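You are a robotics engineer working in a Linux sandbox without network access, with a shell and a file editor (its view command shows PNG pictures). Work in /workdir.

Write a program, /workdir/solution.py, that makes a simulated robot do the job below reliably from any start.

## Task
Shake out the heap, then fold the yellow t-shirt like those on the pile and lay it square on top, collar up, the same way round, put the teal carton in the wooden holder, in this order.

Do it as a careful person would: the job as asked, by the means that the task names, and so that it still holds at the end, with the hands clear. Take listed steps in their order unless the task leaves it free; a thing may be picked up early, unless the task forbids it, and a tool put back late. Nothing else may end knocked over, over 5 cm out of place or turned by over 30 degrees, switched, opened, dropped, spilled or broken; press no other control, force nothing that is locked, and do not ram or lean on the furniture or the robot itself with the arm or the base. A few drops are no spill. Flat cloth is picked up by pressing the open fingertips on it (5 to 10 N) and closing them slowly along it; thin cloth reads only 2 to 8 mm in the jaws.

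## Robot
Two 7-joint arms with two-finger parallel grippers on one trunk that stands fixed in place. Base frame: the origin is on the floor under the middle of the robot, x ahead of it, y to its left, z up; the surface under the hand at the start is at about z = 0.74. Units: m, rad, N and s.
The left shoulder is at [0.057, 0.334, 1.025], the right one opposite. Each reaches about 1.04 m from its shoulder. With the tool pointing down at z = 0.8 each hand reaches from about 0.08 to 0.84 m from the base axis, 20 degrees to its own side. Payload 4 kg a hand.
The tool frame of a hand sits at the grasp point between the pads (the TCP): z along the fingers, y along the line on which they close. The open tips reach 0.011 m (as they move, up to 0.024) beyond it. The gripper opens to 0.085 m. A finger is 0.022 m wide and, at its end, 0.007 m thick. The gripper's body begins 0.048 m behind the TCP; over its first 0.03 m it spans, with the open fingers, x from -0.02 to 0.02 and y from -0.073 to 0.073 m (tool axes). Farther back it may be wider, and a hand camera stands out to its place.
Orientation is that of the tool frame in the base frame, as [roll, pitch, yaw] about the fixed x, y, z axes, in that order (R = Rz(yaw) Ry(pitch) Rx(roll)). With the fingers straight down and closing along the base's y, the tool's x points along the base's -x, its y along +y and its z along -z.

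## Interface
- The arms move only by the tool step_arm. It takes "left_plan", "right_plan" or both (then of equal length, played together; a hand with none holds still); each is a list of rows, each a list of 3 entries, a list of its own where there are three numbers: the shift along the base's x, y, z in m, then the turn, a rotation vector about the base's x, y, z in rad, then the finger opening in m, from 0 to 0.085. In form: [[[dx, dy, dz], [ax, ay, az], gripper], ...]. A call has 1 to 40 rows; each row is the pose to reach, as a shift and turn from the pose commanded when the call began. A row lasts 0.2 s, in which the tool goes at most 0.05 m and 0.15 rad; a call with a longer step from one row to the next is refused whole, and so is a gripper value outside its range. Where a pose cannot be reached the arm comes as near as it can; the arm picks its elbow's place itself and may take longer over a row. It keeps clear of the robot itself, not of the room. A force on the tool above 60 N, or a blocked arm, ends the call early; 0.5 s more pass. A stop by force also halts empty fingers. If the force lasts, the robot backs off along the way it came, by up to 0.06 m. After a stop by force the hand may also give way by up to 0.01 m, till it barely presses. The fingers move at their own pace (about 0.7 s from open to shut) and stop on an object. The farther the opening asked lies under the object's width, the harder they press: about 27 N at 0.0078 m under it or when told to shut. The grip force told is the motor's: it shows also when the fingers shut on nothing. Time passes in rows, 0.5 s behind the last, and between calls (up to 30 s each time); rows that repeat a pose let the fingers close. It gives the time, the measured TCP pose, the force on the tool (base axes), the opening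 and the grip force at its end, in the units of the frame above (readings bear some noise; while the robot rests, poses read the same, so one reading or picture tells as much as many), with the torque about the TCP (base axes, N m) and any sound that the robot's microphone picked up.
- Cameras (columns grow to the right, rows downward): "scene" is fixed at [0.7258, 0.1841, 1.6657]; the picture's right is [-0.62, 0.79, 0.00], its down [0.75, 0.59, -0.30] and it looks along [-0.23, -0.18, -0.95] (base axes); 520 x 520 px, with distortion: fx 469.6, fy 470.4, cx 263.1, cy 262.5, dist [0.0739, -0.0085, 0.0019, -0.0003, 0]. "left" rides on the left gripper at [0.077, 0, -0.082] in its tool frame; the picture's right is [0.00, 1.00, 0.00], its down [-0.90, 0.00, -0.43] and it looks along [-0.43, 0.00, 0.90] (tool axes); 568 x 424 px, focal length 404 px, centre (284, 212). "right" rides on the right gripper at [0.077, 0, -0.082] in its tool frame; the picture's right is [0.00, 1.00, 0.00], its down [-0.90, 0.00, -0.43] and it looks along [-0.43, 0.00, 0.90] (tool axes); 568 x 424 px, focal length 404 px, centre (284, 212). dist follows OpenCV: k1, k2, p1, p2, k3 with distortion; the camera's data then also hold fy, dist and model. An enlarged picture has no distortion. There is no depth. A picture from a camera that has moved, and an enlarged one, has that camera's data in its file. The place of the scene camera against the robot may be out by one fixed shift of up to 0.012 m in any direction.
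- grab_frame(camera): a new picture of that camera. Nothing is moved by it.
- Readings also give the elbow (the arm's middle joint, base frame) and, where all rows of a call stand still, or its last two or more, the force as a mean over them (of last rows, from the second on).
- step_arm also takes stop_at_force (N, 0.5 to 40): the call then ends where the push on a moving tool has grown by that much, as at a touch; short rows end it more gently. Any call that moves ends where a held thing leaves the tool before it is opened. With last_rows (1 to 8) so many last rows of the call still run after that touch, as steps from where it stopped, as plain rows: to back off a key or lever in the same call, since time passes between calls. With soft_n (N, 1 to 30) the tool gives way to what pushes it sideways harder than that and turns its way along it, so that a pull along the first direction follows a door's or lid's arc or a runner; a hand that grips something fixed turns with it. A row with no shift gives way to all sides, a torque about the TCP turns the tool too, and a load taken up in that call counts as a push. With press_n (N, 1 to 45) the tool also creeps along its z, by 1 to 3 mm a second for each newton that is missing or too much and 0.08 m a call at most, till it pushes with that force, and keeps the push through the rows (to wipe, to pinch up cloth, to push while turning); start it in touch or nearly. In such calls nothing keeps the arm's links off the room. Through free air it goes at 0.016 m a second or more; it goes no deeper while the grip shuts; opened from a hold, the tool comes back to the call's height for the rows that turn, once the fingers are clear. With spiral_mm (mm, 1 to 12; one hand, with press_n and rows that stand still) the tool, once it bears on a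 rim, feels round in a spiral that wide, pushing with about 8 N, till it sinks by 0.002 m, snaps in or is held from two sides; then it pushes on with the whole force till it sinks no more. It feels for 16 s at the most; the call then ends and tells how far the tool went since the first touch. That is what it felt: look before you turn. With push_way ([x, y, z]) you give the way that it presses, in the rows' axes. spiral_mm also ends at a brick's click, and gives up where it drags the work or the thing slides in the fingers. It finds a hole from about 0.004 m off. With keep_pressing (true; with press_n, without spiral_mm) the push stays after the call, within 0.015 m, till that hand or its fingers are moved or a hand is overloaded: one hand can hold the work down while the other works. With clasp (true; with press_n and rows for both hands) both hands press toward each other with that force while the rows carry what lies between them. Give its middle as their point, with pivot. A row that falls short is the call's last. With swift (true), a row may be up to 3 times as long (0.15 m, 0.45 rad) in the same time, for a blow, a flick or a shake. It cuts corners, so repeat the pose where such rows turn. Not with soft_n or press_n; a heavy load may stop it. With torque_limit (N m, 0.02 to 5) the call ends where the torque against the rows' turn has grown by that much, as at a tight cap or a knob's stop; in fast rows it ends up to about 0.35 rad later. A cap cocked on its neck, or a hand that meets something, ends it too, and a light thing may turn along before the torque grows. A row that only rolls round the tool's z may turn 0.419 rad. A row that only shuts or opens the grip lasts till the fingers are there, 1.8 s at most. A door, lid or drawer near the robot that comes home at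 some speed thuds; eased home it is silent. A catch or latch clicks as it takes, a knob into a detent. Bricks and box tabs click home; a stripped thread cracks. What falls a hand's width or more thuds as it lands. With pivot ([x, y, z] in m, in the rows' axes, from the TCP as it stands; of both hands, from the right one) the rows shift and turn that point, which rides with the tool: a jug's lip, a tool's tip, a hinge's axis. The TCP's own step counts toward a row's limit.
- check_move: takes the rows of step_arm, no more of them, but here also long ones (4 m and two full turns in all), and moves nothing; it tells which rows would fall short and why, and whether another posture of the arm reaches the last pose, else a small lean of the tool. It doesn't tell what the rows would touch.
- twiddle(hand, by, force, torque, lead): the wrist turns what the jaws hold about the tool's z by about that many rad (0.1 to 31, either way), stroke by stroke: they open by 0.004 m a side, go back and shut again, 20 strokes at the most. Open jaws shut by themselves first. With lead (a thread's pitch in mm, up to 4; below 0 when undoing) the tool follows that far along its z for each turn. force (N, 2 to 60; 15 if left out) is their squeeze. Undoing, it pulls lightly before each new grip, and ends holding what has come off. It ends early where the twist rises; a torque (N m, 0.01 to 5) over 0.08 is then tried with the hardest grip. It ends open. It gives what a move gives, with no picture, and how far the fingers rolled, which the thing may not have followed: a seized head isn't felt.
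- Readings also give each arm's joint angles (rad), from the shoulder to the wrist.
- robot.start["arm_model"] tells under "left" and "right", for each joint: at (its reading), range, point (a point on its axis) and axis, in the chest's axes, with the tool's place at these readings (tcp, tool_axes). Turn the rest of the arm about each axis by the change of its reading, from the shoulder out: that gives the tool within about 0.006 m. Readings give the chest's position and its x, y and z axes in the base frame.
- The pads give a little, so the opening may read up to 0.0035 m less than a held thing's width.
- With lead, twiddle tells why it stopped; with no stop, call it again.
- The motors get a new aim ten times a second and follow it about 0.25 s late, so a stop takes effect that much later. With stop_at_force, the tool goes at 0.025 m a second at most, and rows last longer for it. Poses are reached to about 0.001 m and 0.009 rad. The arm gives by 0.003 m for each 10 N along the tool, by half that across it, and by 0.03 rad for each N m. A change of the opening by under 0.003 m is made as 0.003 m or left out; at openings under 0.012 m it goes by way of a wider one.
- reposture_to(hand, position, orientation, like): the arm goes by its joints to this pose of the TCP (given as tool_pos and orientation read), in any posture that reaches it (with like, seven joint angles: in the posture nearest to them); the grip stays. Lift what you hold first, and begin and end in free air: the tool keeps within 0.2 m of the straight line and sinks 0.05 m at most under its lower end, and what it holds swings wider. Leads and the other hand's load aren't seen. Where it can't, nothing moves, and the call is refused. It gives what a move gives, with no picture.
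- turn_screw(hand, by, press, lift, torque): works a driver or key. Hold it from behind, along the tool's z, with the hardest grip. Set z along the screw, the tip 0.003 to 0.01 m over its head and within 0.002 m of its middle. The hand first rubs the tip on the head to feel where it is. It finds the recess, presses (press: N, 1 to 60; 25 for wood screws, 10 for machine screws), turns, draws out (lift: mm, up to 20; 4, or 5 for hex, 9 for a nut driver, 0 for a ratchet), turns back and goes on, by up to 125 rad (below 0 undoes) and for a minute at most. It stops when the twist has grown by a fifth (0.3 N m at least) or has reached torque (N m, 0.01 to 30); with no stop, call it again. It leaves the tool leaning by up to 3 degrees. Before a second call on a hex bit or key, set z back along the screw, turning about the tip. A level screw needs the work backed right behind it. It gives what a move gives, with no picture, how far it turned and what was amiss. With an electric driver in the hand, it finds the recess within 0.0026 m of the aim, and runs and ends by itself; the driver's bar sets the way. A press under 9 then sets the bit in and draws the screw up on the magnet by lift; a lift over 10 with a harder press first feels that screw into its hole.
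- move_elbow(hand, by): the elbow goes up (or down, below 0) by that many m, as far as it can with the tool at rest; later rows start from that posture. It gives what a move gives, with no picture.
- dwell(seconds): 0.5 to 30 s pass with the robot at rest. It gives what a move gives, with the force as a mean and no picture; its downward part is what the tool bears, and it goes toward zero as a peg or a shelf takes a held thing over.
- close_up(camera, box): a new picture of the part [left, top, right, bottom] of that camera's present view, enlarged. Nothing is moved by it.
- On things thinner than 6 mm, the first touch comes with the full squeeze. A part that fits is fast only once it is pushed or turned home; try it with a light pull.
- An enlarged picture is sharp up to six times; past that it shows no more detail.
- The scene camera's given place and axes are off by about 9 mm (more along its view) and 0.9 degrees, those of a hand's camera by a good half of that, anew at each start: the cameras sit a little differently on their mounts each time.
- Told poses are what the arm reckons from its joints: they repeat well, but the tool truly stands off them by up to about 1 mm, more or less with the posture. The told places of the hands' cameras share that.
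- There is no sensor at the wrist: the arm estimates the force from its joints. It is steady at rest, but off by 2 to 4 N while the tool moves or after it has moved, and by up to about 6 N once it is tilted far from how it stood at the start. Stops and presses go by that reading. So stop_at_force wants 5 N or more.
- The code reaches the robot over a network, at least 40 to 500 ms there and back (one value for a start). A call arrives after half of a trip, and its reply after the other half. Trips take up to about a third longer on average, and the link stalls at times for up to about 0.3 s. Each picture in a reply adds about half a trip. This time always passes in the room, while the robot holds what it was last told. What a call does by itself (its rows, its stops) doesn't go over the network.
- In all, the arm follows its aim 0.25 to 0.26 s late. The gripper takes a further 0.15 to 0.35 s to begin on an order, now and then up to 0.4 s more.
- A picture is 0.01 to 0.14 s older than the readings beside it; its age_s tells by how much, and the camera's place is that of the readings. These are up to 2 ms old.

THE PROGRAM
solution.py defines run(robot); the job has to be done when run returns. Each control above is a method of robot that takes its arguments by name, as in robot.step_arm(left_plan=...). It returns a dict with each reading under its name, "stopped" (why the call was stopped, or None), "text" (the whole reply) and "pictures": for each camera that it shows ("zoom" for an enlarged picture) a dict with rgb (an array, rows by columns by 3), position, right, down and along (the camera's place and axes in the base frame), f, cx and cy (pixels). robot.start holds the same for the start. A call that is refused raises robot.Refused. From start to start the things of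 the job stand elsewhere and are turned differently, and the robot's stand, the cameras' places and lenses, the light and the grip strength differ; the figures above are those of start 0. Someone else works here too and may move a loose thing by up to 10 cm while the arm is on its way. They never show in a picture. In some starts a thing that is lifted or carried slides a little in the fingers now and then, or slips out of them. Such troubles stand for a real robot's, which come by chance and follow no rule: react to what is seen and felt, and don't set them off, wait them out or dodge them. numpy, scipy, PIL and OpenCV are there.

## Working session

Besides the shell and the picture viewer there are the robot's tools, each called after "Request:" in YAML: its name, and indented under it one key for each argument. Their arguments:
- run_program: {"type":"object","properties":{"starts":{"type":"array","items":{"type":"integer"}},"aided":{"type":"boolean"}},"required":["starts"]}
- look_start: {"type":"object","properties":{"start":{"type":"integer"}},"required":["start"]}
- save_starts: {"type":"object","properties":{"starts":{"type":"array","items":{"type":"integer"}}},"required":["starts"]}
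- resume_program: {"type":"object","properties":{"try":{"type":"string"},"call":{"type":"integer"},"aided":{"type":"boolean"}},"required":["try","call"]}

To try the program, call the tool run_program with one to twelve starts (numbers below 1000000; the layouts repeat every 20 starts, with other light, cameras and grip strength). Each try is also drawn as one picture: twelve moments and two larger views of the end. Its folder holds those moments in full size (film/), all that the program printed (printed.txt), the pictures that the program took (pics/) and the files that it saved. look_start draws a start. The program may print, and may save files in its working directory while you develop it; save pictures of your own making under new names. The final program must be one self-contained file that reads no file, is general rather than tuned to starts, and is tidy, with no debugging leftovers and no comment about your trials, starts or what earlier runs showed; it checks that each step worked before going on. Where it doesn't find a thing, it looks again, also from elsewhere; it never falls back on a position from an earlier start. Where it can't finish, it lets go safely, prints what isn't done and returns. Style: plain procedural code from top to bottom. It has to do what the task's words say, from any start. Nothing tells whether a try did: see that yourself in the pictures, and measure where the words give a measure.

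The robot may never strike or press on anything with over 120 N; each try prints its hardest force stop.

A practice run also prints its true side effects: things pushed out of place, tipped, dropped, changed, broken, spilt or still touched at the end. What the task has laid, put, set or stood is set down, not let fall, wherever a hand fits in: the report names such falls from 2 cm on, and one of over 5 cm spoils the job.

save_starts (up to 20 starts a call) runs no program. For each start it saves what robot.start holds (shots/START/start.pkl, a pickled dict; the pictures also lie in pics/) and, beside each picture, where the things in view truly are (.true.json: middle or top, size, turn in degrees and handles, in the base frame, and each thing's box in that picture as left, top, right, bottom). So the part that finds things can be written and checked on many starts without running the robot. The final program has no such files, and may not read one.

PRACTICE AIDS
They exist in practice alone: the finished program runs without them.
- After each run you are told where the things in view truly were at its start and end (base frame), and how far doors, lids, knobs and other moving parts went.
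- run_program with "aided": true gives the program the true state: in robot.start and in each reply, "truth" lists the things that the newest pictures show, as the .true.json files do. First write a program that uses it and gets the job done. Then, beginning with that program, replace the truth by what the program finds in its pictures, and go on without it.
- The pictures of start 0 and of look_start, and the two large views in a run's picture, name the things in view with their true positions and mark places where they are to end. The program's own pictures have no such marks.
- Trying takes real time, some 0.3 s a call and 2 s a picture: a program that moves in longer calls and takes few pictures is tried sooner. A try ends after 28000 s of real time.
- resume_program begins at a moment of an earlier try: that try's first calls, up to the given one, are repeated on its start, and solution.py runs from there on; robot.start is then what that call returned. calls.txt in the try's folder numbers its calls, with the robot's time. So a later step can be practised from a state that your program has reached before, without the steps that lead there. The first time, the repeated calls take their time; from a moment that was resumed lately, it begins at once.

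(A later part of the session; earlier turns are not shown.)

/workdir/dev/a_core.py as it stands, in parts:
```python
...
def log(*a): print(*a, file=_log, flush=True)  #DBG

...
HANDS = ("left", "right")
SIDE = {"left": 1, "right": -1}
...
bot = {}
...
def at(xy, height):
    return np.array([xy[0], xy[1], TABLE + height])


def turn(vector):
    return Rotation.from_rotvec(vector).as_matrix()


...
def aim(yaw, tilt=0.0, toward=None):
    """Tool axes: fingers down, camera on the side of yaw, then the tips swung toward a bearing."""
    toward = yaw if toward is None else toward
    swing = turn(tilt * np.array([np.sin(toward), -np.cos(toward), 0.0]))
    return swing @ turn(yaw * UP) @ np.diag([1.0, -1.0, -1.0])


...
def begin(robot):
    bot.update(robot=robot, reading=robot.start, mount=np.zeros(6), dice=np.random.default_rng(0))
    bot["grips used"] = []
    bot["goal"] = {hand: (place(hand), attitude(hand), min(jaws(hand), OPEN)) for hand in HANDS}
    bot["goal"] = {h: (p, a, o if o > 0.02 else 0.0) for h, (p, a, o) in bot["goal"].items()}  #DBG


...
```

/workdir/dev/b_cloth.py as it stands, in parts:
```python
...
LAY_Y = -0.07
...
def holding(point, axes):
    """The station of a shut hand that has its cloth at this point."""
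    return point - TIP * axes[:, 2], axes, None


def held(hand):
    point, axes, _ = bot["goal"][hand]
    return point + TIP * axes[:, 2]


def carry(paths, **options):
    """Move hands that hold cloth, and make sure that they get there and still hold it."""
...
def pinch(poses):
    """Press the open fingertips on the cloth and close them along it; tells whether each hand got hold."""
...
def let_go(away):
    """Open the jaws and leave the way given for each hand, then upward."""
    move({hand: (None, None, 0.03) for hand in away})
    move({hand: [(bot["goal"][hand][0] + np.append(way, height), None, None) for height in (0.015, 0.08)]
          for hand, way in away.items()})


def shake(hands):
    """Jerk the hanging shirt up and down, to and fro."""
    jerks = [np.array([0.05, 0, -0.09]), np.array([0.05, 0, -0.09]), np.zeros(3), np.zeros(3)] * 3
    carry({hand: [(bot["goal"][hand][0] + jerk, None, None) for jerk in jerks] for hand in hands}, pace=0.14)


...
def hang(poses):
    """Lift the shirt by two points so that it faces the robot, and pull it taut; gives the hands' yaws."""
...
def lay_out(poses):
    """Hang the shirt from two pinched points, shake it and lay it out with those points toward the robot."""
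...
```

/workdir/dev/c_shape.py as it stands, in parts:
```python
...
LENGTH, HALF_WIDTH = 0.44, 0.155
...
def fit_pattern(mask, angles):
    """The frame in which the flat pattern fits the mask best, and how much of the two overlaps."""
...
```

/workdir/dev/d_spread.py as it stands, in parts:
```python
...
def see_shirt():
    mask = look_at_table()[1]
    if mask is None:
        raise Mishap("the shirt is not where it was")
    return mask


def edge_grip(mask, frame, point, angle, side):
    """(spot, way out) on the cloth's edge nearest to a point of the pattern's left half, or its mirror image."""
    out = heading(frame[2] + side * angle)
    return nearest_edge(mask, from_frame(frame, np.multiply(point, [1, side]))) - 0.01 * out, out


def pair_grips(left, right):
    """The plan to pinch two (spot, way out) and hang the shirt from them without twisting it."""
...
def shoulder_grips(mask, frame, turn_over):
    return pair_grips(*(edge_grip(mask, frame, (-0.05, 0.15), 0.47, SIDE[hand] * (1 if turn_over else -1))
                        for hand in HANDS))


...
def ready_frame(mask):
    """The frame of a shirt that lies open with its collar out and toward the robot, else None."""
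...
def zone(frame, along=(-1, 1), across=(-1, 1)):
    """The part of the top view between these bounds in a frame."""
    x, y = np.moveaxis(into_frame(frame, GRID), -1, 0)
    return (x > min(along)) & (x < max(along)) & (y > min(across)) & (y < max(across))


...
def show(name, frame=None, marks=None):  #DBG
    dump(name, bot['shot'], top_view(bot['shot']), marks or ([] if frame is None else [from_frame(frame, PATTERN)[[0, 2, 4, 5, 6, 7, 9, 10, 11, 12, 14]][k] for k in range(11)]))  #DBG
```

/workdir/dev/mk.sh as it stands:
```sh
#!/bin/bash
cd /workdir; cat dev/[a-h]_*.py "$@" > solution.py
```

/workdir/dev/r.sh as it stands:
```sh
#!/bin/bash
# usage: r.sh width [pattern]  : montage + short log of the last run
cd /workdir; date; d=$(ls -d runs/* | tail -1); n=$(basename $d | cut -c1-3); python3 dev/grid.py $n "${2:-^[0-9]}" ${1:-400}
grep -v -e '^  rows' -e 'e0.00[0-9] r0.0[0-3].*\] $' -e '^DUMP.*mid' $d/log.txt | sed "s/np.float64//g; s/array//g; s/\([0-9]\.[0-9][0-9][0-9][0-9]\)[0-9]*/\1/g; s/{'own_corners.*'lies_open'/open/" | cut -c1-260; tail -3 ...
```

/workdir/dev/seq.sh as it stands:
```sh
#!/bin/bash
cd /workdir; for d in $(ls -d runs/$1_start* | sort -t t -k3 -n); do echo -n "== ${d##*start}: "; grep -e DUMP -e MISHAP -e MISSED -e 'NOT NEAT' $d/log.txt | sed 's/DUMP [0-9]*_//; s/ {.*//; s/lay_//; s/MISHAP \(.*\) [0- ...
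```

```bash
cd /workdir; for s in 1 7 14 16 17 18; do echo == $s; grep -e READY -e CHOOSE -e SLEEVES -e MISHAP runs/031_start$s/log.txt | sed 's/np.float64//g' | uniq | head -30| cut -c1-130; done; python3 dev/grid.py 031 'flat|flip|pull|hem' 250 1,7,16,17
```

```text
== 1
CHOOSE overlap 0.20 misfit 0.0148 front 0 [0.58 0.25 1.28] [0.59 0.12 2.46]
CHOOSE overlap 0.40 misfit 0.0054 front 0 [0.45 0.05 2.88] [ 0.61 -0.14  4.16]
CHOOSE overlap 0.77 misfit 0.0022 front 0 [0.77 0.08 0.78] [0.75 0.08 0.82]
CHOOSE overlap 0.76 misfit 0.0056 front 0 [0.72 0.12 1.37] [ 0.62 -0.31  4.48]
CHOOSE overlap 0.94 misfit 0.0000 front 1 [0.74 0.16 1.38] [0.74 0.16 1.38]
READY angle 0.08 body 0.781 misfit 0.0059 along -0.298 across -0.193 turn -1.99 beyond 0.065
CHOOSE overlap 0.88 misfit 0.0000 front 0 [0.66 0.17 1.58] [0.66 0.17 1.58]
READY angle 0.05 body 1.000 misfit 0.0021 along -0.012 across 0.013 turn 0.06 beyond 0.004
SLEEVES [(0.9771428571428571), (0.0)]
MISHAP the shirt is not where it was 280.0
READY angle 0.06 body 1.000 misfit 0.0021 along -0.011 across 0.012 turn 0.05 beyond 0.006
SLEEVES [(0.9716828478964401), (0.0)]
MISHAP an arm was held up 331.2
READY angle 0.19 body 0.918 misfit 0.0018 along -0.001 across -0.000 turn -0.01 beyond 0.006
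CHOOSE overlap 0.84 misfit 0.0018 front 0 [ 0.53 -0.19  3.33] [ 0.53 -0.19  3.32]
READY angle -0.01 body 0.991 misfit 0.0022 along -0.006 across 0.004 turn 0.03 beyond 0.002
SLEEVES [(0.9917081260364843), (0.0032)]
READY angle 0.12 body 0.954 misfit 0.0029 along -0.002 across 0.003 turn 0.01 beyond 0.006
MISHAP the shirt got out of shape 437.7
READY angle 0.11 body 0.958 misfit 0.0028 along -0.002 across 0.004 turn 0.01 beyond 0.006
CHOOSE overlap 0.86 misfit 0.0000 front 0 [ 0.51 -0.11  3.25] [ 0.51 -0.11  3.25]
READY angle 0.02 body 0.845 misfit 0.0027 along -0.196 across 0.216 turn 1.55 beyond 0.061
CHOOSE overlap 0.91 misfit 0.0000 front 0 [ 0.67 -0.32  4.77] [ 0.67 -0.32  4.77]
READY angle -0.03 body 1.000 misfit 0.0063 along -0.015 across 0.008 turn -0.05 beyond 0.005
CHOOSE overlap 0.92 misfit 0.0000 front 0 [ 0.46 -0.05  3.11] [ 0.46 -0.05  3.11]
READY angle 0.02 body 1.000 misfit 0.0043 along -0.007 across 0.001 turn -0.02 beyond 0.006
SLEEVES [(0.9508856682769726), (0.8543046357615894)]
== 7
CHOOSE overlap 0.22 misfit 0.0123 front 0 [0.77 0.18 0.19] [0.63 0.13 2.26]
CHOOSE overlap 0.40 misfit 0.0061 front 1 [ 0.75 -0.3   4.97] [ 0.8  -0.02  0.95]
CHOOSE overlap 0.65 misfit 0.0062 front 0 [ 0.71 -0.06  0.11] [ 0.7  -0.18 -0.29]
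CHOOSE overlap 0.50 misfit 0.0070 front 0 [ 0.42 -0.04  3.05] [ 0.77 -0.17 -1.02]
CHOOSE overlap 0.70 misfit 0.0024 front 0 [ 0.74 -0.18 -0.67] [ 0.72 -0.19 -0.7 ]
CHOOSE overlap 0.91 misfit 0.0000 front 1 [ 0.46 -0.08  3.2 ] [ 0.46 -0.08  3.2 ]
READY angle -0.04 body 0.810 misfit 0.0042 along -0.170 across -0.217 turn -1.48 beyond 0.052
CHOOSE overlap 0.84 misfit 0.0042 front 0 [0.67 0.19 1.58] [0.64 0.18 1.62]
READY angle -0.01 body 0.998 misfit 0.0022 along -0.016 across -0.003 turn 0.05 beyond 0.010
SLEEVES [(0.82414068745004), (0.32069249793899424)]
READY angle 0.03 body 0.916 misfit 0.0065 along -0.412 across 0.006 turn 3.10 beyond 0.005
MISHAP the shirt got out of shape 390.7
READY angle 0.04 body 0.913 misfit 0.0063 along -0.145 across 0.172 turn 1.39 beyond 0.007
CHOOSE overlap 0.81 misfit 0.0063 front 0 [ 0.52 -0.09  3.18] [ 0.67 -0.26  4.57]
READY angle -0.02 body 0.869 misfit 0.0035 along -0.191 across 0.214 turn 1.55 beyond 0.055
CHOOSE overlap 0.92 misfit 0.0000 front 0 [ 0.66 -0.34  4.71] [ 0.66 -0.34  4.71]
READY angle -0.04 body 0.990 misfit 0.0033 along -0.007 across -0.010 turn -0.04 beyond 0.006
SLEEVES [(0.8779304769603881), (0.9903303787268332)]
MISHAP the cloth slipped 544.4
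CHOOSE overlap 0.37 misfit 0.0058 front 0 [ 0.43 -0.14  3.79] [0.67 0.05 2.4 ]
CHOOSE overlap 0.71 misfit 0.0051 front 0 [ 0.68 -0.31  4.76] [ 0.67 -0.27 -1.34]
CHOOSE overlap 0.76 misfit 0.0044 front 0 [ 0.68 -0.31  4.78] [ 0.66 -0.28 -1.35]
READY angle -0.05 body 0.939 misfit 0.0048 along -0.012 across -0.019 turn -0.14 beyond 0.005
CHOOSE overlap 0.84 misfit 0.0048 front 0 [ 0.47 -0.05  3.09] [ 0.48 -0.03  2.96]
READY angle -0.03 body 0.820 misfit 0.0024 along -0.198 across -0.208 turn -1.60 beyond 0.065
CHOOSE overlap 0.86 misfit 0.0000 front 0 [0.68 0.17 1.46] [0.68 0.17 1.46]
READY angle 0.01 body 0.998 misfit 0.0036 along -0.012 across 0.003 turn 0.07 beyond 0.005
SLEEVES [(0.9411283728536386), (0.5737439222042139)]
READY angle 0.04 body 0.997 misfit 0.0040 along -0.009 across 0.006 turn 0.07 beyond 0.007
SLEEVES [(0.9983646770237122), (0.8692434210526315)]
== 14
CHOOSE overlap 0.23 misfit 0.0126 front 0 [ 0.37 -0.08  3.87] [ 0.71  0.01 -0.83]
CHOOSE overlap 0.36 misfit 0.0067 front 1 [ 0.68 -0.31  4.85] [ 0.77 -0.06  0.93]
CHOOSE overlap 0.72 misfit 0.0049 front 1 [0.46 0.03 2.9 ] [0.49 0.06 2.89]
CHOOSE overlap 0.88 misfit 0.0000 front 1 [0.77 0.16 1.25] [0.77 0.16 1.25]
READY angle -0.07 body 0.808 misfit 0.0029 along -0.153 across -0.222 turn -1.46 beyond 0.055
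CHOOSE overlap 0.88 misfit 0.0000 front 0 [0.67 0.18 1.58] [0.67 0.18 1.58]
READY angle 0.09 body 0.975 misfit 0.0023 along -0.004 across -0.004 turn -0.02 beyond 0.008
SLEEVES [(0.8855024711696869), (0.0)]
READY angle 0.21 body 0.974 misfit 0.0036 along -0.037 across 0.047 turn 0.16 beyond 0.004
MISHAP the shirt got out of shape 282.7
READY angle 0.19 body 0.960 misfit 0.0036 along -0.029 across 0.052 turn 0.17 beyond -0.002
CHOOSE overlap 0.80 misfit 0.0036 front 0 [ 0.52 -0.14  3.33] [ 0.56 -0.18  3.5 ]
READY angle -0.00 body 1.000 misfit 0.0023 along -0.019 across 0.015 turn 0.03 beyond 0.004
SLEEVES [(0.6879084967320261), (0.0)]
MISHAP the shirt is not where it was 331.4
READY angle -0.00 body 0.999 misfit 0.0023 along -0.020 across 0.015 turn 0.03 beyond 0.004
SLEEVES [(0.684640522875817), (0.0)]
MISHAP the shirt is not where it was 340.0
READY angle -0.01 body 1.000 misfit 0.0023 along -0.020 across 0.016 turn 0.03 beyond 0.006
SLEEVES [(0.6702568351284176), (0.0)]
MISHAP the shirt is not where it was 348.5
READY angle -0.00 body 0.999 misfit 0.0023 along -0.020 across 0.015 turn 0.03 beyond 0.004
SLEEVES [(0.6895424836601307), (0.0)]
MISHAP the shirt is not where it was 356.9
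READY angle -0.00 body 1.000 misfit 0.0023 along -0.020 across 0.015 turn 0.03 beyond 0.004
SLEEVES [(0.6677471636952999), (0.0)]
MISHAP the shirt is not where it was 365.7
READY angle -0.00 body 0.999 misfit 0.0023 along -0.020 across 0.015 turn 0.03 beyond 0.004
SLEEVES [(0.6838235294117647), (0.0)]
MISHAP the shirt is not where it was 374.1
== 16
CHOOSE overlap 0.20 misfit 0.0139 front 0 [0.75 0.19 0.3 ] [0.59 0.13 2.47]
CHOOSE overlap 0.38 misfit 0.0053 front 0 [0.6  0.2  2.01] [ 0.72 -0.18  4.4 ]
CHOOSE overlap 0.74 misfit 0.0016 front 0 [0.74 0.06 0.71] [0.74 0.07 0.73]
CHOOSE overlap 0.88 misfit 0.0000 front 1 [ 0.46 -0.08  3.16] [ 0.46 -0.08  3.16]
READY angle -0.03 body 0.844 misfit 0.0030 along -0.180 across -0.220 turn -1.54 beyond 0.054
CHOOSE overlap 0.91 misfit 0.0000 front 0 [0.65 0.19 1.57] [0.65 0.19 1.57]
READY angle 0.05 body 0.999 misfit 0.0026 along -0.006 across 0.012 turn 0.03 beyond 0.006
SLEEVES [(0.9983443708609272), (0.24462809917355371)]
READY angle 0.11 body 0.965 misfit 0.0050 along -0.022 across -0.090 turn -0.31 beyond 0.015
MISHAP the shirt got out of shape 278.0
READY angle 0.11 body 0.965 misfit 0.0050 along -0.021 across -0.089 turn -0.30 beyond 0.015
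CHOOSE overlap 0.85 misfit 0.0050 front 0 [ 0.5  -0.14  3.25] [ 0.51 -0.05  2.95]
READY angle -0.00 body 0.856 misfit 0.0020 along -0.196 across 0.218 turn 1.55 beyond 0.063
CHOOSE overlap 0.93 misfit 0.0000 front 0 [ 0.67 -0.33  4.74] [ 0.67 -0.33  4.74]
READY angle -0.01 body 1.000 misfit 0.0025 along -0.005 across -0.001 turn -0.05 beyond 0.009
SLEEVES [(0.6118314424635333), (0.989282769991756)]
READY angle -0.04 body 1.000 misfit 0.0017 along -0.001 across -0.004 turn -0.03 beyond 0.006
SLEEVES [(0.9943365695792881), (1.0)]
== 17
CHOOSE overlap 0.24 misfit 0.0112 front 0 [0.36 0.29 2.42] [ 0.71  0.01 -0.84]
CHOOSE overlap 0.38 misfit 0.0065 front 1 [0.51 0.09 2.25] [ 0.64 -0.16  4.28]
CHOOSE overlap 0.65 misfit 0.0050 front 0 [ 0.72 -0.04  0.21] [ 0.71 -0.03  0.21]
CHOOSE overlap 0.74 misfit 0.0014 front 0 [ 0.76 -0.18 -0.63] [ 0.76 -0.19 -0.67]
CHOOSE overlap 0.93 misfit 0.0000 front 1 [ 0.46 -0.08  3.17] [ 0.46 -0.08  3.17]
CHOOSE overlap 0.93 misfit 0.0000 front 1 [ 0.45 -0.08  3.18] [ 0.45 -0.08  3.18]
READY angle 0.06 body 0.837 misfit 0.0034 along -0.181 across -0.218 turn -1.51 beyond 0.058
CHOOSE overlap 0.91 misfit 0.0000 front 0 [0.64 0.19 1.62] [0.64 0.19 1.62]
READY angle -0.01 body 0.998 misfit 0.0033 along -0.008 across 0.015 turn 0.06 beyond 0.019
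SLEEVES [(0.926731078904992), (0.16500829187396351)]
READY angle 0.11 body 0.946 misfit 0.0052 along -0.018 across -0.084 turn -0.22 beyond 0.004
MISHAP the shirt got out of shape 370.6
READY angle 0.11 body 0.946 misfit 0.0063 along -0.267 across 0.161 turn 1.51 beyond 0.004
CHOOSE overlap 0.84 misfit 0.0063 front 0 [ 0.49 -0.14  3.25] [ 0.78 -0.28  4.76]
READY angle 0.03 body 0.881 misfit 0.0020 along -0.195 across 0.218 turn 1.52 beyond 0.059
CHOOSE overlap 0.94 misfit 0.0000 front 0 [ 0.68 -0.32  4.75] [ 0.68 -0.32  4.75]
READY angle 0.01 body 0.999 misfit 0.0047 along -0.007 across -0.010 turn -0.08 beyond 0.010
CHOOSE overlap 0.93 misfit 0.0000 front 0 [ 0.47 -0.05  3.15] [ 0.47 -0.05  3.15]
READY angle 0.06 body 1.000 misfit 0.0046 along -0.010 across -0.011 turn -0.09 beyond 0.013
CHOOSE overlap 0.93 misfit 0.0000 front 0 [ 0.45 -0.07  3.2 ] [ 0.45 -0.07  3.2 ]
READY angle -0.04 body 0.861 misfit 0.0034 along -0.185 across 0.216 turn 1.45 beyond 0.065
CHOOSE overlap 0.93 misfit 0.0000 front 0 [ 0.64 -0.34  4.66] [ 0.64 -0.34  4.66]
READY angle -0.02 body 0.999 misfit 0.0057 along -0.019 across -0.019 turn -0.16 beyond 0.010
CHOOSE overlap 0.92 misfit 0.0000 front 0 [ 0.46 -0.05  3.13] [ 0.46 -0.05  3.13]
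READY angle 0.05 body 0.999 misfit 0.0057 along -0.012 across -0.010 turn -0.11 beyond 0.008
CHOOSE overlap 0.93 misfit 0.0000 front 0 [ 0.46 -0.07  3.19] [ 0.46 -0.07  3.19]
READY angle 0.01 body 0.826 misfit 0.0041 along -0.171 across 0.219 turn 1.45 beyond 0.055
CHOOSE overlap 0.92 misfit 0.0000 front 0 [ 0.65 -0.34  4.67] [ 0.65 -0.34  4.67]
READY angle -0.01 body 0.999 misfit 0.0041 along -0.020 across 0.094 turn 0.22 beyond 0.011
CHOOSE overlap 0.92 misfit 0.0000 front 0 [ 0.46 -0.05  3.13] [ 0.46 -0.05  3.13]
== 18
CHOOSE overlap 0.20 misfit 0.0139 front 0 [0.59 0.25 1.24] [0.59 0.12 2.46]
CHOOSE overlap 0.32 misfit 0.0066 front 0 [0.69 0.21 1.63] [ 0.66 -0.14  3.91]
CHOOSE overlap 0.69 misfit 0.0031 front 0 [0.75 0.05 0.91] [0.73 0.06 1.  ]
CHOOSE overlap 0.82 misfit 0.0055 front 1 [ 0.48 -0.1   3.31] [ 0.5  -0.09  3.34]
CHOOSE overlap 0.83 misfit 0.0050 front 1 [ 0.48 -0.1   3.31] [ 0.49 -0.05  3.22]
READY angle -0.11 body 0.758 misfit 0.0042 along -0.221 across -0.228 turn -1.73 beyond 0.055
CHOOSE overlap 0.84 misfit 0.0042 front 0 [0.62 0.18 1.65] [0.71 0.17 1.3 ]
READY angle 0.28 body 0.975 misfit 0.0045 along -0.019 across 0.031 turn 0.06 beyond 0.005
CHOOSE overlap 0.86 misfit 0.0000 front 0 [ 0.49 -0.16  3.42] [ 0.49 -0.16  3.42]
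READY angle 0.07 body 0.985 misfit 0.0041 along -0.027 across 0.001 turn -0.15 beyond 0.014
CHOOSE overlap 0.89 misfit 0.0000 front 0 [ 0.45 -0.08  3.21] [ 0.45 -0.08  3.21]
READY angle 0.05 body 0.792 misfit 0.0043 along -0.179 across 0.215 turn 1.50 beyond 0.050
CHOOSE overlap 0.87 misfit 0.0000 front 0 [ 0.66 -0.34  4.71] [ 0.66 -0.34  4.71]
READY angle -0.01 body 0.999 misfit 0.0052 along -0.016 across 0.016 turn -0.04 beyond 0.006
CHOOSE overlap 0.92 misfit 0.0000 front 0 [ 0.46 -0.05  3.13] [ 0.46 -0.05  3.13]
READY angle 0.05 body 1.000 misfit 0.0048 along -0.021 across -0.000 turn -0.09 beyond 0.011
CHOOSE overlap 0.93 misfit 0.0000 front 0 [ 0.45 -0.08  3.19] [ 0.45 -0.08  3.19]
READY angle 0.02 body 0.824 misfit 0.0042 along -0.177 across 0.220 turn 1.50 beyond 0.053
CHOOSE overlap 0.91 misfit 0.0000 front 0 [ 0.66 -0.34  4.73] [ 0.66 -0.34  4.73]
READY angle -0.00 body 0.999 misfit 0.0048 along -0.022 across 0.012 turn -0.06 beyond 0.011
CHOOSE overlap 0.90 misfit 0.0000 front 0 [ 0.45 -0.04  3.14] [ 0.45 -0.04  3.14]
READY angle 0.07 body 0.999 misfit 0.0048 along -0.019 across -0.004 turn -0.10 beyond 0.006
CHOOSE overlap 0.91 misfit 0.0000 front 0 [ 0.45 -0.07  3.21] [ 0.45 -0.07  3.21]
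READY angle 0.03 body 0.783 misfit 0.0045 along -0.251 across 0.223 turn 1.69 beyond 0.057
CHOOSE overlap 0.89 misfit 0.0000 front 0 [ 0.64 -0.34  4.66] [ 0.64 -0.34  4.66]
READY angle 0.05 body 0.981 misfit 0.0051 along -0.039 across -0.004 turn -0.17 beyond 0.011
CHOOSE overlap 0.86 misfit 0.0000 front 0 [ 0.44 -0.05  3.19] [ 0.44 -0.05  3.19]
READY angle 0.10 body 0.990 misfit 0.0050 along -0.029 across -0.004 turn -0.17 beyond 0.008
CHOOSE overlap 0.88 misfit 0.0000 front 0 [ 0.44 -0.09  3.25] [ 0.44 -0.09  3.25]
READY angle 0.04 body 0.774 misfit 0.0039 along -0.241 across 0.218 turn 1.64 beyond 0.052
```

View /workdir/view/m.jpg

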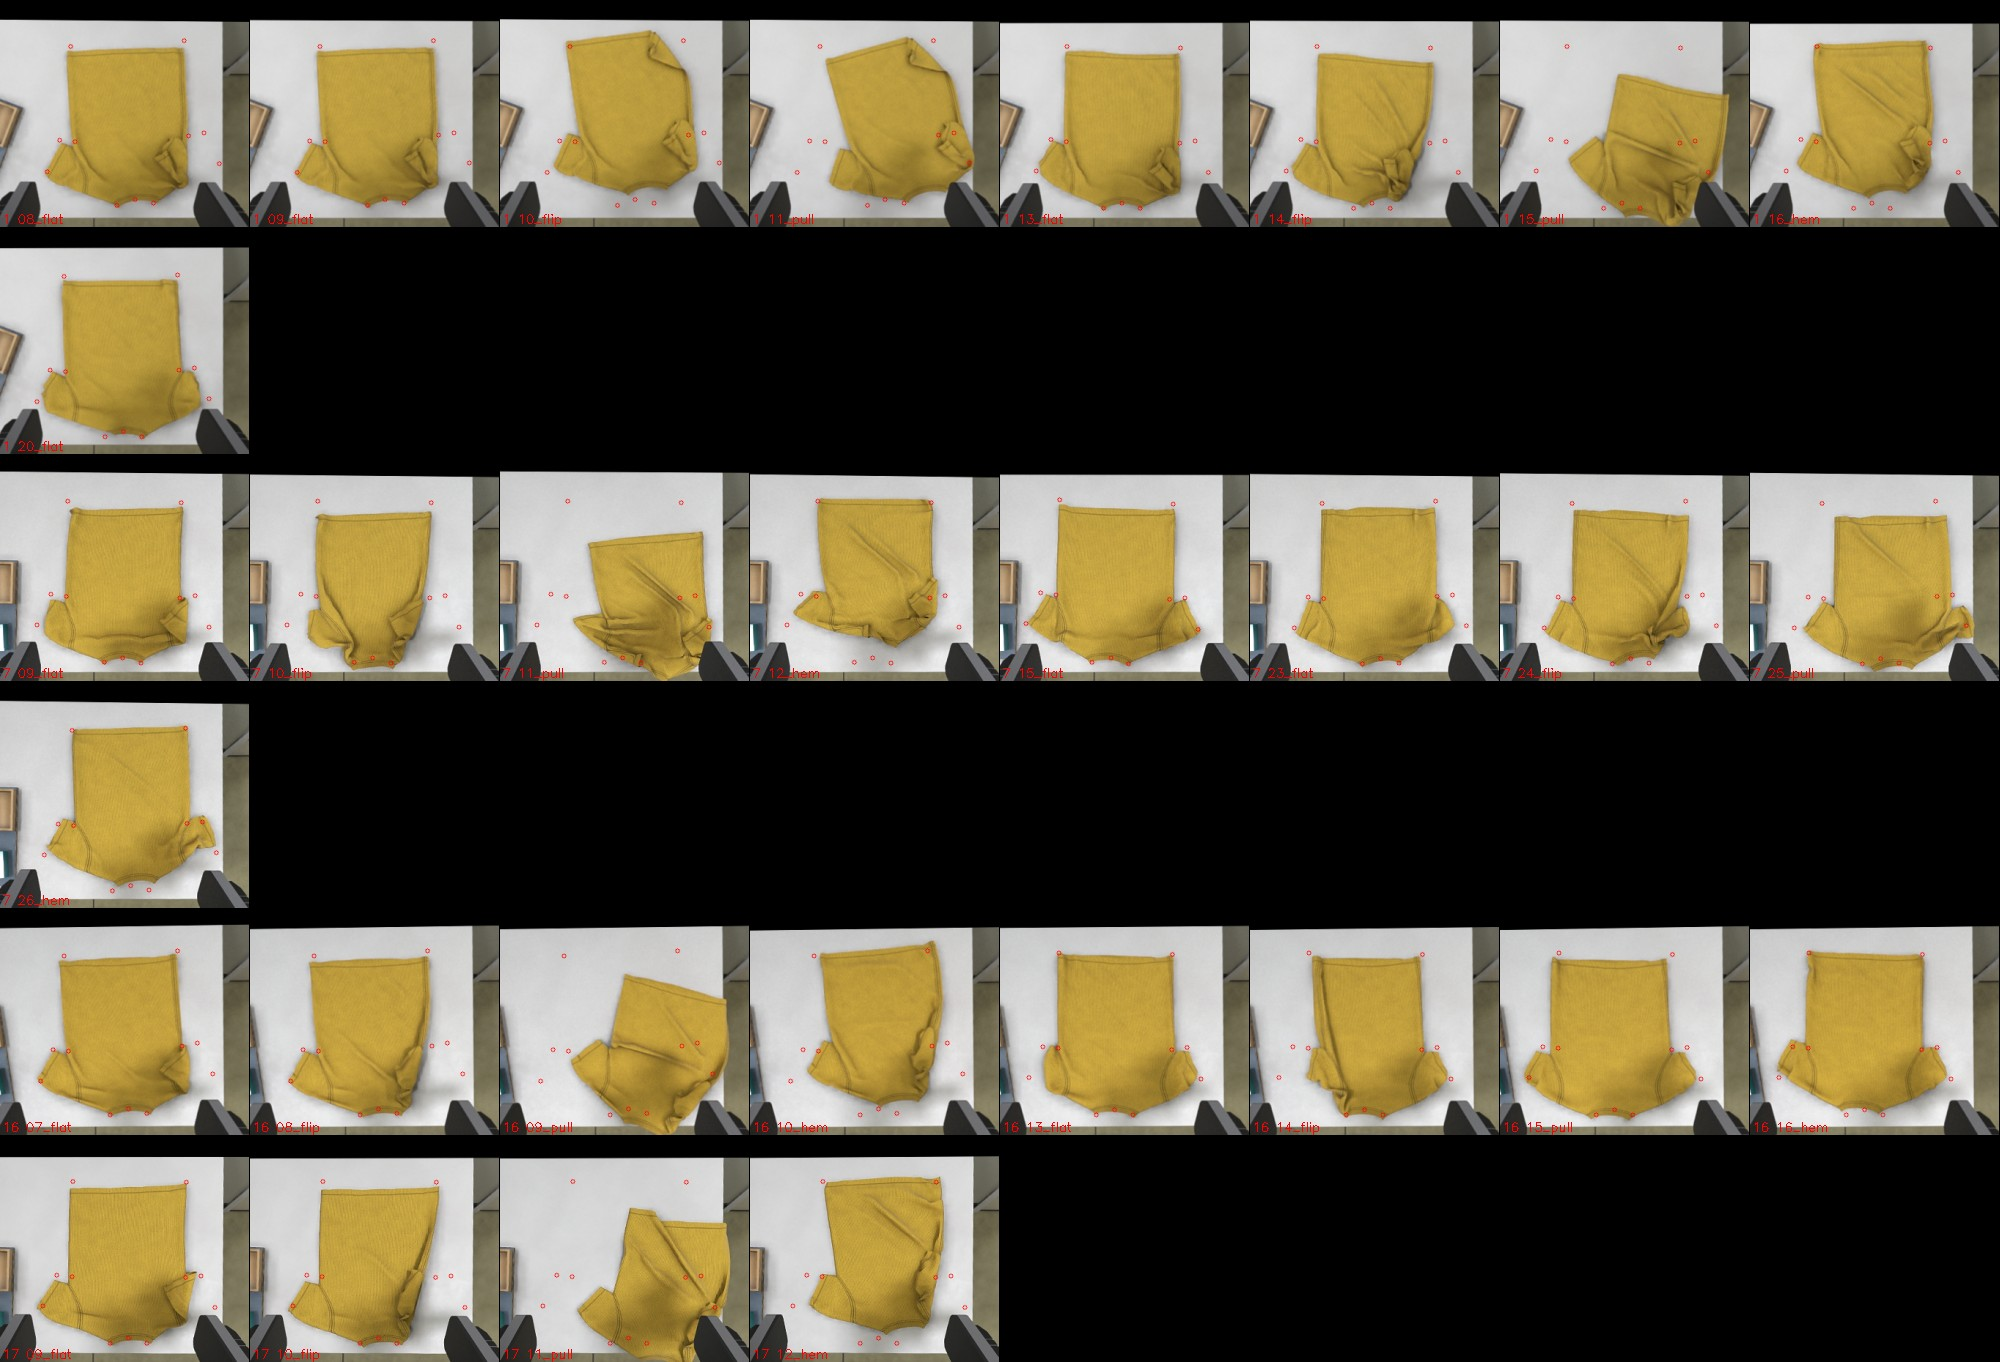

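```bash
cd /workdir; python3 dev/grid.py 031 'lay|flat' 250 17,18,14
```

```text
(no output)
```

View /workdir/view/m.jpg

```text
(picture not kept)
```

```bash
cd /workdir; ls old/* dev/old/* 2>/dev/null; sed -n 1,140p dev/old/v2/d_spread.py 2>/dev/null || sed -n 1,140p old/v2/d_spread.py; ls runs | cut -c1-3 | uniq -c | tr '\n' ' '
```

```text
dev/old/a_core.py
dev/old/a_core2.py
dev/old/b_cloth.py
dev/old/b_cloth2.py
dev/old/d_fold2.py

dev/old/v1:
a_core.py
b_cloth.py
c_shape.py
d_spread.py
e_fold.py
f_carton.py

dev/old/v2:
a_core.py
b_cloth.py
c_shape.py
d_spread.py
e_fold.py
f_carton.py
h_run.py


# ---------------------------------------------------------------- shaking the heap out

BODY = np.array([[-0.06, 0.145], [-0.43, 0.145], [-0.43, -0.145], [-0.06, -0.145]])
SLEEVE = np.array([[-0.07, 0.16], [-0.103, 0.226], [-0.176, 0.194], [-0.17, 0.16]])
SLEEVE_TIP = np.array([-0.1, 0.235])
LEAST_PRINT = 0.0003


def look_at_table(height=0.003):
    """Top view and mask of the loose shirt; no mask if it is not on the free part of the table."""
    shot = look_from((0.645, -0.04), 0.62, tilt=0.55)
    view = top_view(shot, height)
    found = blobs(yellow(view) & ~bot["board"], 0.004)
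    bot['shot'] = shot  #DBG
    return view, found[0] if found else None


def see_shirt():
    mask = look_at_table()[1]
    if mask is None:
        raise Mishap("the shirt is not where it was")
    return mask


def edge_grip(mask, frame, point, angle, side):
    """(spot, way out) on the cloth's edge nearest to a point of the pattern's left half, or its mirror image."""
    out = heading(frame[2] + side * angle)
    return nearest_edge(mask, from_frame(frame, np.multiply(point, [1, side]))) - 0.01 * out, out


def pair_grips(left, right):
    """The plan to pinch two (spot, way out) with the cameras toward each other."""
    line = bearing(left[0] - right[0])
    if abs(wrap(line - np.pi / 2)) > 1.95:
        return np.inf, None
    line = np.pi / 2 + wrap(line - np.pi / 2)
    return plan_pinch({"left": (*left, line - np.pi), "right": (*right, line)})


def shoulder_grips(mask, frame, turn_over):
    """The plan to take the shirt by its shoulders, so that it is laid with the other or the same face up."""
    return pair_grips(*(edge_grip(mask, frame, (-0.05, 0.15), 0.47, SIDE[hand] * (1 if turn_over else -1))
                        for hand in HANDS))


def side_grips(mask, frame):
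    """The plan to take the shirt by a shoulder and the hem below it, which gives it a quarter turn."""
    plans = [pair_grips(edge_grip(mask, frame, (-0.047, 0.14), 0.47, side),
                        edge_grip(mask, frame, (-LENGTH - 0.02, HALF_WIDTH + 0.02), 2.36, side)) for side in (1, -1)]
    return min(plans, key=lambda plan: plan[0])


def corner_grips(mask, dice):
    """The plan to take a crumpled shirt by two neighbouring corners, or a heap by one."""
    corners = [(point - 0.014 * out, out, share) for point, out, share in hull_corners(mask)]
    plans = []
    if max(np.linalg.norm(a[0] - b[0]) for a in corners for b in corners) > 0.35:
        for a, b in zip(corners, corners[1:] + corners[:1]):
            span = np.linalg.norm(a[0] - b[0])
            merit = 8 * (a[2] + b[2]) + 5 * abs(span - 0.3) + 2 * (max(a[0][0], b[0][0]) < 0.6) + dice()
            if 0.2 < span < 0.44:
                plans += [(merit + 0.2 * cost, poses) for cost, poses in (pair_grips(a[:2], b[:2]), pair_grips(b[:2], a[:2]))]
    for corner, hand in itertools.product(corners, HANDS):
        cost, poses = plan_pinch({hand: corner[:2]})
        plans.append((20 + 10 * corner[2] + 0.2 * cost + 2 * (hand == "left") + dice(), poses))
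    return min(plans, key=lambda plan: plan[0])


def choose_grips(mask, frame, overlap, front_up, dice):
    """Where to take the shirt next, on the way to its lying flat, face down, with the collar toward the robot."""
    collar, misfit = (frame, 0) if overlap > 0.85 else find_shoulders(mask)
    log('CHOOSE overlap %.2f misfit %.4f front %d' % (overlap, misfit, front_up), np.round(frame, 2), np.round(collar, 2))  #DBG
    poses = None
    if misfit < 0.0047:
        poses = shoulder_grips(mask, collar, front_up)[1]
        bot['kind'] = 'sh'  #DBG
    if poses is None and overlap > 0.76:
        poses = side_grips(mask, frame)[1]
        bot['kind'] = 'side'  #DBG
    if poses is None and misfit < 0.0047:
        poses = shoulder_grips(mask, collar, not front_up)[1]
        bot['kind'] = 'wrong'  #DBG
    if poses is None: bot['kind'] = 'hull'  #DBG
    return poses or corner_grips(mask, dice)[1]


def ready_frame(mask):
    """The frame of a shirt that lies open with its collar out and toward the robot, else None."""
    frame, _ = fit_pattern(mask, [np.pi])
    collar, misfit = find_shoulders(mask)
    along, across = into_frame(frame, collar[:2])
    beyond = edge_distance(filled(from_frame(frame, PATTERN)))[mask].max()
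    log('READY angle %.2f body %.3f misfit %.4f along %.3f across %.3f turn %.2f beyond %.3f' % (wrap(frame[2] - np.pi), covered(mask, frame, BODY), misfit, along, across, wrap(collar[2] - frame[2]), beyond))  #DBG
    if (abs(wrap(frame[2] - np.pi)) < 0.25 and covered(mask, frame, BODY) > 0.96 and beyond < 0.04
            and misfit < 0.0045 and abs(along) < 0.025 and abs(across) < 0.02):
        return np.append(from_frame(frame, [along, across / 2]), frame[2])
    return None


def shake_out_or_accept(view, mask, attempt):
    """The shirt's frame if it lies ready for folding; else it is shaken out and laid down once more."""
    frame, overlap = fit_pattern(mask, np.arange(8) * np.pi / 4)
    front_up = area(printed(view, mask)) > LEAST_PRINT
    ready = ready_frame(mask) if overlap > 0.8 and not front_up else None
    if ready is not None:
        show('flat', ready)  #DBG
        return ready
    poses = choose_grips(mask, frame, overlap, front_up, lambda: bot["dice"].uniform(0, 0.3 * attempt))
    dump('lay_' + bot['kind'], bot['shot'], view, [np.array([p[0][:2] + TIP * p[1][:2, 2], p[0][:2] + TIP * p[1][:2, 2] + (0.04 if h == 'left' else 0.015) * heading(p[2])]) for h, p in (poses or {}).items()])  #DBG
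    if pinch(poses):
        lay_out(poses) if len(poses) == 2 else trail_out(*poses)
    return None


# ---------------------------------------------------------------- smoothing it out

def zone(frame, along=(-1, 1), across=(-1, 1)):
    """The part of the top view between these bounds in a frame."""
    x, y = np.moveaxis(into_frame(frame, GRID), -1, 0)
    return (x > min(along)) & (x < max(along)) & (y > min(across)) & (y < max(across))


def take(mask, grips, inset):
    """Pinch the shirt inside its outermost points for {hand: (zone, way out[, facing])}; gives the poses and inset.

    After a miss it looks again and goes farther in.
    """
    for depth in inset + np.array([0.0, 0.007, 0.014]):
        _, poses = plan_pinch({hand: (farthest(mask & part, out) - depth * out, out, *facing)
                               for hand, (part, out, *facing) in grips.items()})
        if pinch(poses):
            return poses, depth
        mask = see_shirt()
    raise Mishap("the cloth will not be pinched")


def take_far_corners(mask, angle):
    return take(mask, {hand: (True, heading(angle + SIDE[hand] * np.pi / 4), angle - SIDE[hand] * np.pi / 4)
      1 002       1 003       4 004       1 005       1 006       1 007       1 008      12 009       1 010       1 011       1 012       1 013       1 014       1 015      12 016      12 017       1 018       1 019       1 020       1 021       1 022       1 023       1 024       1 025       1 026       1 027       1 028       1 029      12 030      12 031 
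```

```bash
cd /workdir; grep -n -i -A14 "def .*hem\|def lay_" dev/old/v1/*.py dev/old/b_cloth2.py | cut -d- -f3- | cut -c1-170 | head -150; cat runs/031_start17/calls.txt | sed -n 1,12p
```

```text
dev/old/v1/b_cloth.py:122:def lay_out(poses):
    """Hang the shirt from two pinched points, shake it and lay it out with those points toward the robot."""
    yaws = hang(poses)
    shake(HANDS)
    width = held("left")[1] - held("right")[1]
    log('WIDTH', width, yaws)  #DBG
    paths = {}
    for hand in HANDS:
        inward = aim(yaws[hand], 0.4 if yaws[hand] * SIDE[hand] < 0 else 0.15, -SIDE[hand] * np.pi / 2)
        paths[hand] = [holding(at([x, LAY_Y + SIDE[hand] * width / 2], height), turn([0, -pitch, 0]) @ inward)
                       for x, height, pitch in ((0.93, 0.46, 0.6), (0.93, 0.37, 0.6), (0.73, 0.21, 0.7),
                                                (0.545, 0.07, 0.75), (0.54, 0.025, 0.75))]
    carry(paths, pace=0.04)
    let_go({hand: np.array([-0.03, 0.02 * SIDE[hand]]) for hand in HANDS})


dev/old/v1/e_fold.py:60:def fold_hem(mask, angle, length):
    """Lay the hem over toward the collar, so that the shirt comes to this length."""
    frame, whole, _ = box_frame(mask, angle)
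    pinch_far_corners(mask, frame[2], 0.016)
    paths = {}
    for hand in HANDS:
        start = held(hand)[:2]
        along, across = into_frame(frame, start)
        end = from_frame(frame, [2 * length - whole - along + 0.015, across])
        paths[hand] = [holding(point, flipping(hand, frame[2], share, 0.8)) for share, point in arc(start, end, 0.36, 0.035, 9)]
    carry(paths, pace=0.035)
    let_go({hand: 0.03 * heading(frame[2] + SIDE[hand] * 0.75 * np.pi) for hand in HANDS})


def fold_shirt(mask, frame):
1 7.8 s reposture_to
2 15.7 s reposture_to
3 18.3 s step_arm
4 18.5 s grab_frame
5 20.5 s step_arm
6 20.7 s grab_frame
7 22.8 s step_arm
8 23.0 s grab_frame
9 24.9 s step_arm
10 25.1 s grab_frame
11 28.0 s step_arm
12 28.2 s grab_frame
```

```bash
cd /workdir; grep -B7 -A3 MISSED runs/031_start17/log.txt | cut -c1-220 | head -30; grep -B7 MISSED runs/031_start15/log.txt | cut -c1-220 | head -10; grep -B4 "held up" runs/031_start1/log.txt | cut -c1-220; grep -n "DUMP.*flat" -B3 runs/031_start14/log.txt | head -4 | cut -c1-200;  grep CAL runs/031_start14/log.txt;  grep PILE runs/031_start14/log.txt | cut -c1-200; grep -n grab runs/031_start14/calls.txt | sed -n 7,22p | tr '\n' ' '
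```

```text
  rows 3 gap 0.028
  late [array([-0.,  0.,  0.]), array([0.007, 0.006, 0.036])]
  l t=217.7 w15 [0.518 0.056 0.77 ] e0.001 r0.00 0.0352 [-2.1, 1.4, -2.1] [0.2, 0.9, -0.1, 1.6, -0.4, 0.7, -1.2] 
  r t=217.7 w15 [0.886 0.09  0.805] e0.038 r0.04 0.0356 [0.4, 1.4, -1.6] [0.6, 1.4, 0.2, 0.5, 0.2, 0.5, -0.7] 
  rows 2 gap 0.037
  l t=219.8 w16 [0.52  0.056 0.768] e0.002 r0.01 0.0032 [-3.4, 3.2, 7.0] [0.2, 0.9, -0.1, 1.6, -0.4, 0.7, -1.2] 
  r t=219.8 w16 [0.886 0.09  0.792] e0.013 r0.00 0.0 [0.3, 0.9, 1.3] [0.6, 1.4, 0.2, 0.5, 0.2, 0.5, -0.7] 
MISSED
  rows 1 gap 0.035
  l t=221.9 w14 [0.52  0.056 0.767] e0.002 r0.01 0.0304 [-2.3, 2.5, -2.1] [0.2, 0.9, -0.1, 1.6, -0.4, 0.7, -1.2] 
  r t=221.9 w14 [0.887 0.09  0.792] e0.003 r0.00 0.03 [0.3, 1.0, 1.2] [0.6, 1.4, 0.2, 0.5, 0.2, 0.5, -0.7] 
  r t=287.3 w2 [ 0.536 -0.161  0.827] e0.005 r0.01 0.0347 [1.5, 0.9, 0.3] [0.8, 0.8, 0.8, 1.6, -0.6, 1.0, -1.4] 
  rows 3 gap 0.040
  l t=288.5 w4 [ 0.541 -0.03   0.768] e0.001 r0.01 0.0357 [-0.1, -1.1, 5.0] [0.8, 1.0, 0.5, 1.3, -0.6, 0.9, -1.8] 
  r t=288.5 w4 [ 0.538 -0.161  0.766] e0.001 r0.01 0.0353 [1.5, 0.1, 7.7] [0.8, 0.9, 0.7, 1.7, -0.7, 0.8, -1.3] 
  rows 2 gap 0.040
  l t=294.4 w68 [ 0.542 -0.03   0.769] e0.002 r0.01 0.0003 [0.9, 0.4, 7.8] [0.8, 1.0, 0.5, 1.3, -0.6, 0.9, -1.8] 
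  r t=294.4 w68 [ 0.538 -0.16   0.768] e0.002 r0.01 0.0037 [2.1, 0.4, 6.6] [0.8, 0.9, 0.7, 1.7, -0.7, 0.9, -1.3] 
MISSED
  rows 5 gap 0.143
  late [array([-0.004, -0.013, -0.002]), array([-0.003,  0.016, -0.002])]
  l t=331.2 w22 [0.891 0.052 0.769] e0.014 r0.03 0.0027 [1.6, -14.0, 2.7] [0.2, 1.4, -0.3, 0.5, 0.2, 0.7, 0.2] 
  r t=331.2 w22 [ 0.908 -0.222  0.769] e0.017 r0.03 0.0073 [-3.2, 14.6, 4.7] [-0.1, 1.4, -0.4, 0.5, -0.1, 0.8, 1.0] the arm fell short
MISHAP an arm was held up 331.2
207-  l t=237.8 w3 [ 0.556 -0.04   1.249] e0.001 r0.01 0.0852 [-0.5, 2.5, -0.1] [0.8, 0.5, -0.1, 0.6, 0.5, 1.6, -0.8] 
208-  r t=237.8 w3 [ 0.52 -0.35  1.03] e0.001 r0.00 0.0848 [0.0, 0.9, -1.2] [-0.1, 0.3, -0.0, 1.6, -0.0, 1.1, 0.1] 
209-READY angle 0.09 body 0.975 misfit 0.0023 along -0.004 across -0.004 turn -0.02 beyond 0.008
210:DUMP 07_flat {'own_corners': [[0.885, 0.07, 0.742], [0.908, -0.219, 0.75], [0.623, -0.173, 0.766], [0.561, 0.131, 0.742]], 'neck': [0.495, -0.1, 0.742], 'lies_open': 0.87, 'top_z': 0.772}
CAL [ -1.9  -1.4   0.3 -15.6  -7.8  -5.4] 1181 834
PILE (array([ 0.67486799,  0.42696229, -0.18534816]), np.float64(0.22028623839196654), np.float64(0.18281423310840872)) 0.04599999999999997 {'name': 'folded yellow t-shirt', 'centre': [0.675, 0.424, 0
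16:16 31.4 s grab_frame 18:18 33.0 s grab_frame 20:20 35.7 s grab_frame 30:30 63.8 s grab_frame 44:44 106.7 s grab_frame 58:58 152.3 s grab_frame 73:73 195.6 s grab_frame 87:87 237.8 s grab_frame 95:95 255.3 s grab_frame 103:103 267.8 s grab_frame 112:112 282.7 s grab_frame 117:117 291.4 s grab_frame 131:131 331.5 s grab_frame 136:136 340.0 s grab_frame 141:141 348.6 s grab_frame 146:146 356.9 s grab_frame 
```

```bash
cd /workdir; cat > dev/e25.py <<'EOF'

def hem_grips(mask, frame):
    return pair_grips(*(edge_grip(mask, frame, (-LENGTH - 0.02, HALF_WIDTH + 0.02), 2.36, -SIDE[hand]) for hand in HANDS))


def lay_away(poses):
    yaws = hang(poses)
    shake(HANDS)
    width = held("left")[1] - held("right")[1]
    log('WIDTH', width, yaws)
    paths = {}
    for hand in HANDS:
        inward = aim(yaws[hand], 0.4 if yaws[hand] * SIDE[hand] < 0 else 0.15, -SIDE[hand] * np.pi / 2)
        paths[hand] = [holding(at([x, LAY_Y + SIDE[hand] * width / 2], height), turn([0, -pitch, 0]) @ inward)
                       for x, height, pitch in ((0.47, 0.5, 0.0), (0.48, 0.42, 0.0), (0.7, 0.23, 0.2),
                                                (0.89, 0.07, 0.5), (0.915, 0.025, 0.6))]
    carry(paths, pace=0.04)
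    let_go({hand: np.array([0.0, 0.02 * SIDE[hand]]) for hand in HANDS})


def run(robot):
    begin(robot)
    bot['mount'] = np.array([-1.9, -1.4, 0.3, -15.6, -7.8, -5.4]) / 1000
    bot['pile'] = np.array([0.6749, 0.427, -0.185]), 0.221, 0.1825, 0.047
    bot['board'] = zone(bot['pile'][0], (-0.15, 0.15), (-0.2, 1))
    mask = see_shirt()
    for kind in ('hem', 'hem', 'sh', 'hem'):
        frame, overlap = fit_pattern(mask, [np.pi])
        ready_frame(mask)
        poses = (hem_grips(mask, frame) if kind == 'hem' else shoulder_grips(mask, frame, False))[1]
        show(kind, frame)
        if pinch(poses):
            lay_away(poses) if kind == 'hem' else lay_out(poses)
        mask = see_shirt()
    ready_frame(mask)
    show('end', frame)
EOF
bash dev/mk.sh dev/e25.py
```

```text
(no output)
```

Request:
resume_program:
  try: "031_start14"
  call: 87
  aided: true

```text
start 14: the program ran to its end; ended at 380 s after 55 calls; force stops 0; side effects: none; picture: runs/032_start14/film.png
truly, at the start (base frame, m): yellow t-shirt middle [0.656, 0.073, 0.772], its own corners (two of the hem, then the upper outer ends) [[0.66, -0.006, 0.741], [0.651, 0.066, 0.741], [0.754, 0.123, 0.741], [0.579, 0.019, 0.741]], the middle of its top edge [0.678, 0.157, 0.745], 20% lying open; teal carton middle [0.572, 0.281, 0.763], turned -98.0 degrees; wooden holder top [0.714, 0.25, 0.753], turned -102.0 degrees; pile board middle [0.672, 0.384, 0.753], turned -102.0 degrees; folded yellow t-shirt middle [0.675, 0.424, 0.78], turned -101.0 degrees; folded yellow t-shirt middle [0.685, 0.422, 0.759], turned -104.0 degrees
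truly, at the end (base frame, m): yellow t-shirt middle [0.71, -0.075, 0.745], its own corners (two of the hem, then the upper outer ends) [[0.939, 0.077, 0.743], [0.935, -0.229, 0.747], [0.597, -0.249, 0.741], [0.63, 0.092, 0.741]], the middle of its top edge [0.517, -0.074, 0.742], 91% lying open; teal carton middle [0.572, 0.281, 0.763], turned -98.0 degrees; wooden holder top [0.714, 0.25, 0.753], turned -102.0 degrees
```

```bash
cd /workdir; bash dev/r.sh 400
```

```text
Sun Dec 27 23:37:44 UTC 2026
READY angle 0.09 body 0.976 misfit 0.0023 along -0.004 across -0.001 turn -0.02 beyond 0.008
DUMP 01_hem open: 0.87, 'top_z': 0.772}
  late [([ 0.005, -0.001,  0.016]), ([0.003, 0.   , 0.013])]
  l t=252.9 w9 [0.668 0.085 1.274] e0.102 r0.01 0.0016 [0.4, -0.4, 0.8] [0.2, 0.5, -0.5, 0.7, 0.3, 1.4, 1.1] stopped in row 8 (right hand): the force on the tool changed by as much as was asked; the 
  r t=252.9 w9 [ 0.669 -0.224  1.271] e0.101 r0.01 0.002 [0.4, 5.7, -1.1] [0.1, 0.5, -0.2, 0.6, 0.1, 1.5, 1.4] stopped in row 8 (right hand): the force on the tool changed by as much as was asked; the 
WIDTH 0.2897 {'left': (-1.5707), 'right': (1.5707)}
READY angle 0.04 body 1.000 misfit 0.0014 along -0.005 across -0.003 turn -0.02 beyond 0.008
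DUMP 02_hem open: 0.88, 'top_z': 0.785}
  late [([-0.002,  0.001, -0.014]), ([0.002, 0.   , 0.007])]
  l t=285.6 w8 [0.668 0.082 1.275] e0.107 r0.00 0.002 [0.1, -0.2, 1.0] [0.3, 0.5, -0.1, 0.6, 0.0, 1.4, 1.2] stopped in row 7 (left hand): the force on the tool changed by as much as was asked; the c
  r t=285.6 w8 [ 0.669 -0.221  1.27 ] e0.106 r0.00 0.0016 [-0.6, 5.5, -1.5] [0.3, 0.5, 0.4, 0.7, -0.3, 1.5, 1.5] stopped in row 7 (left hand): the force on the tool changed by as much as was asked; the c
WIDTH 0.2855 {'left': (-1.5707), 'right': (1.5707)}
READY angle -0.01 body 1.000 misfit 0.0015 along -0.003 across -0.000 turn 0.00 beyond 0.006
DUMP 03_sh open: 0.89, 'top_z': 0.779}
  l t=316.8 w14 [0.669 0.103 1.274] e0.087 r0.01 0.0024 [0.8, 0.8, 2.6] [0.1, 0.5, -0.6, 0.7, 0.4, 1.4, 1.1] stopped in row 13 (right hand): the force on the tool changed by as much as was asked; the
  r t=316.8 w14 [ 0.67  -0.239  1.274] e0.089 r0.01 0.0036 [1.0, 1.1, -0.8] [0.1, 0.5, -0.1, 0.6, 0.0, 1.6, 1.4] stopped in row 13 (right hand): the force on the tool changed by as much as was asked; the
WIDTH 0.3235 {'left': (-1.5707), 'right': (1.5707)}
posture left 338.0 [-0.044, 0.274, 0.014, 1.6, -0.019, 1.115, 0.065]
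posture right 345.0 [-0.082, 0.276, -0.035, 1.6, -0.002, 1.115, 0.054]
READY angle -0.03 body 1.000 misfit 0.0024 along -0.013 across 0.005 turn 0.01 beyond 0.010
DUMP 04_hem open: 0.92, 'top_z': 0.775}
  late [([ 0.003, -0.001,  0.015]), ([0.003, 0.   , 0.013])]
  l t=361.9 w8 [0.668 0.089 1.274] e0.101 r0.00 0.0016 [0.1, 0.3, 0.6] [0.1, 0.5, -0.6, 0.7, 0.4, 1.4, 1.1] stopped in row 9 (right hand): the force on the tool changed by as much as was asked; the 
  r t=361.9 w8 [ 0.669 -0.226  1.272] e0.102 r0.01 0.0016 [-0.8, 3.4, -0.4] [0.1, 0.5, -0.2, 0.6, 0.1, 1.5, 1.4] stopped in row 9 (right hand): the force on the tool changed by as much as was asked; the 
WIDTH 0.2960 {'left': (-1.5707), 'right': (1.5707)}
READY angle 0.00 body 1.000 misfit 0.0019 along -0.003 across 0.000 turn 0.00 beyond 0.007
DUMP 05_end open: 0.91, 'top_z': 0.776}
140 375.6 s step_arm
```

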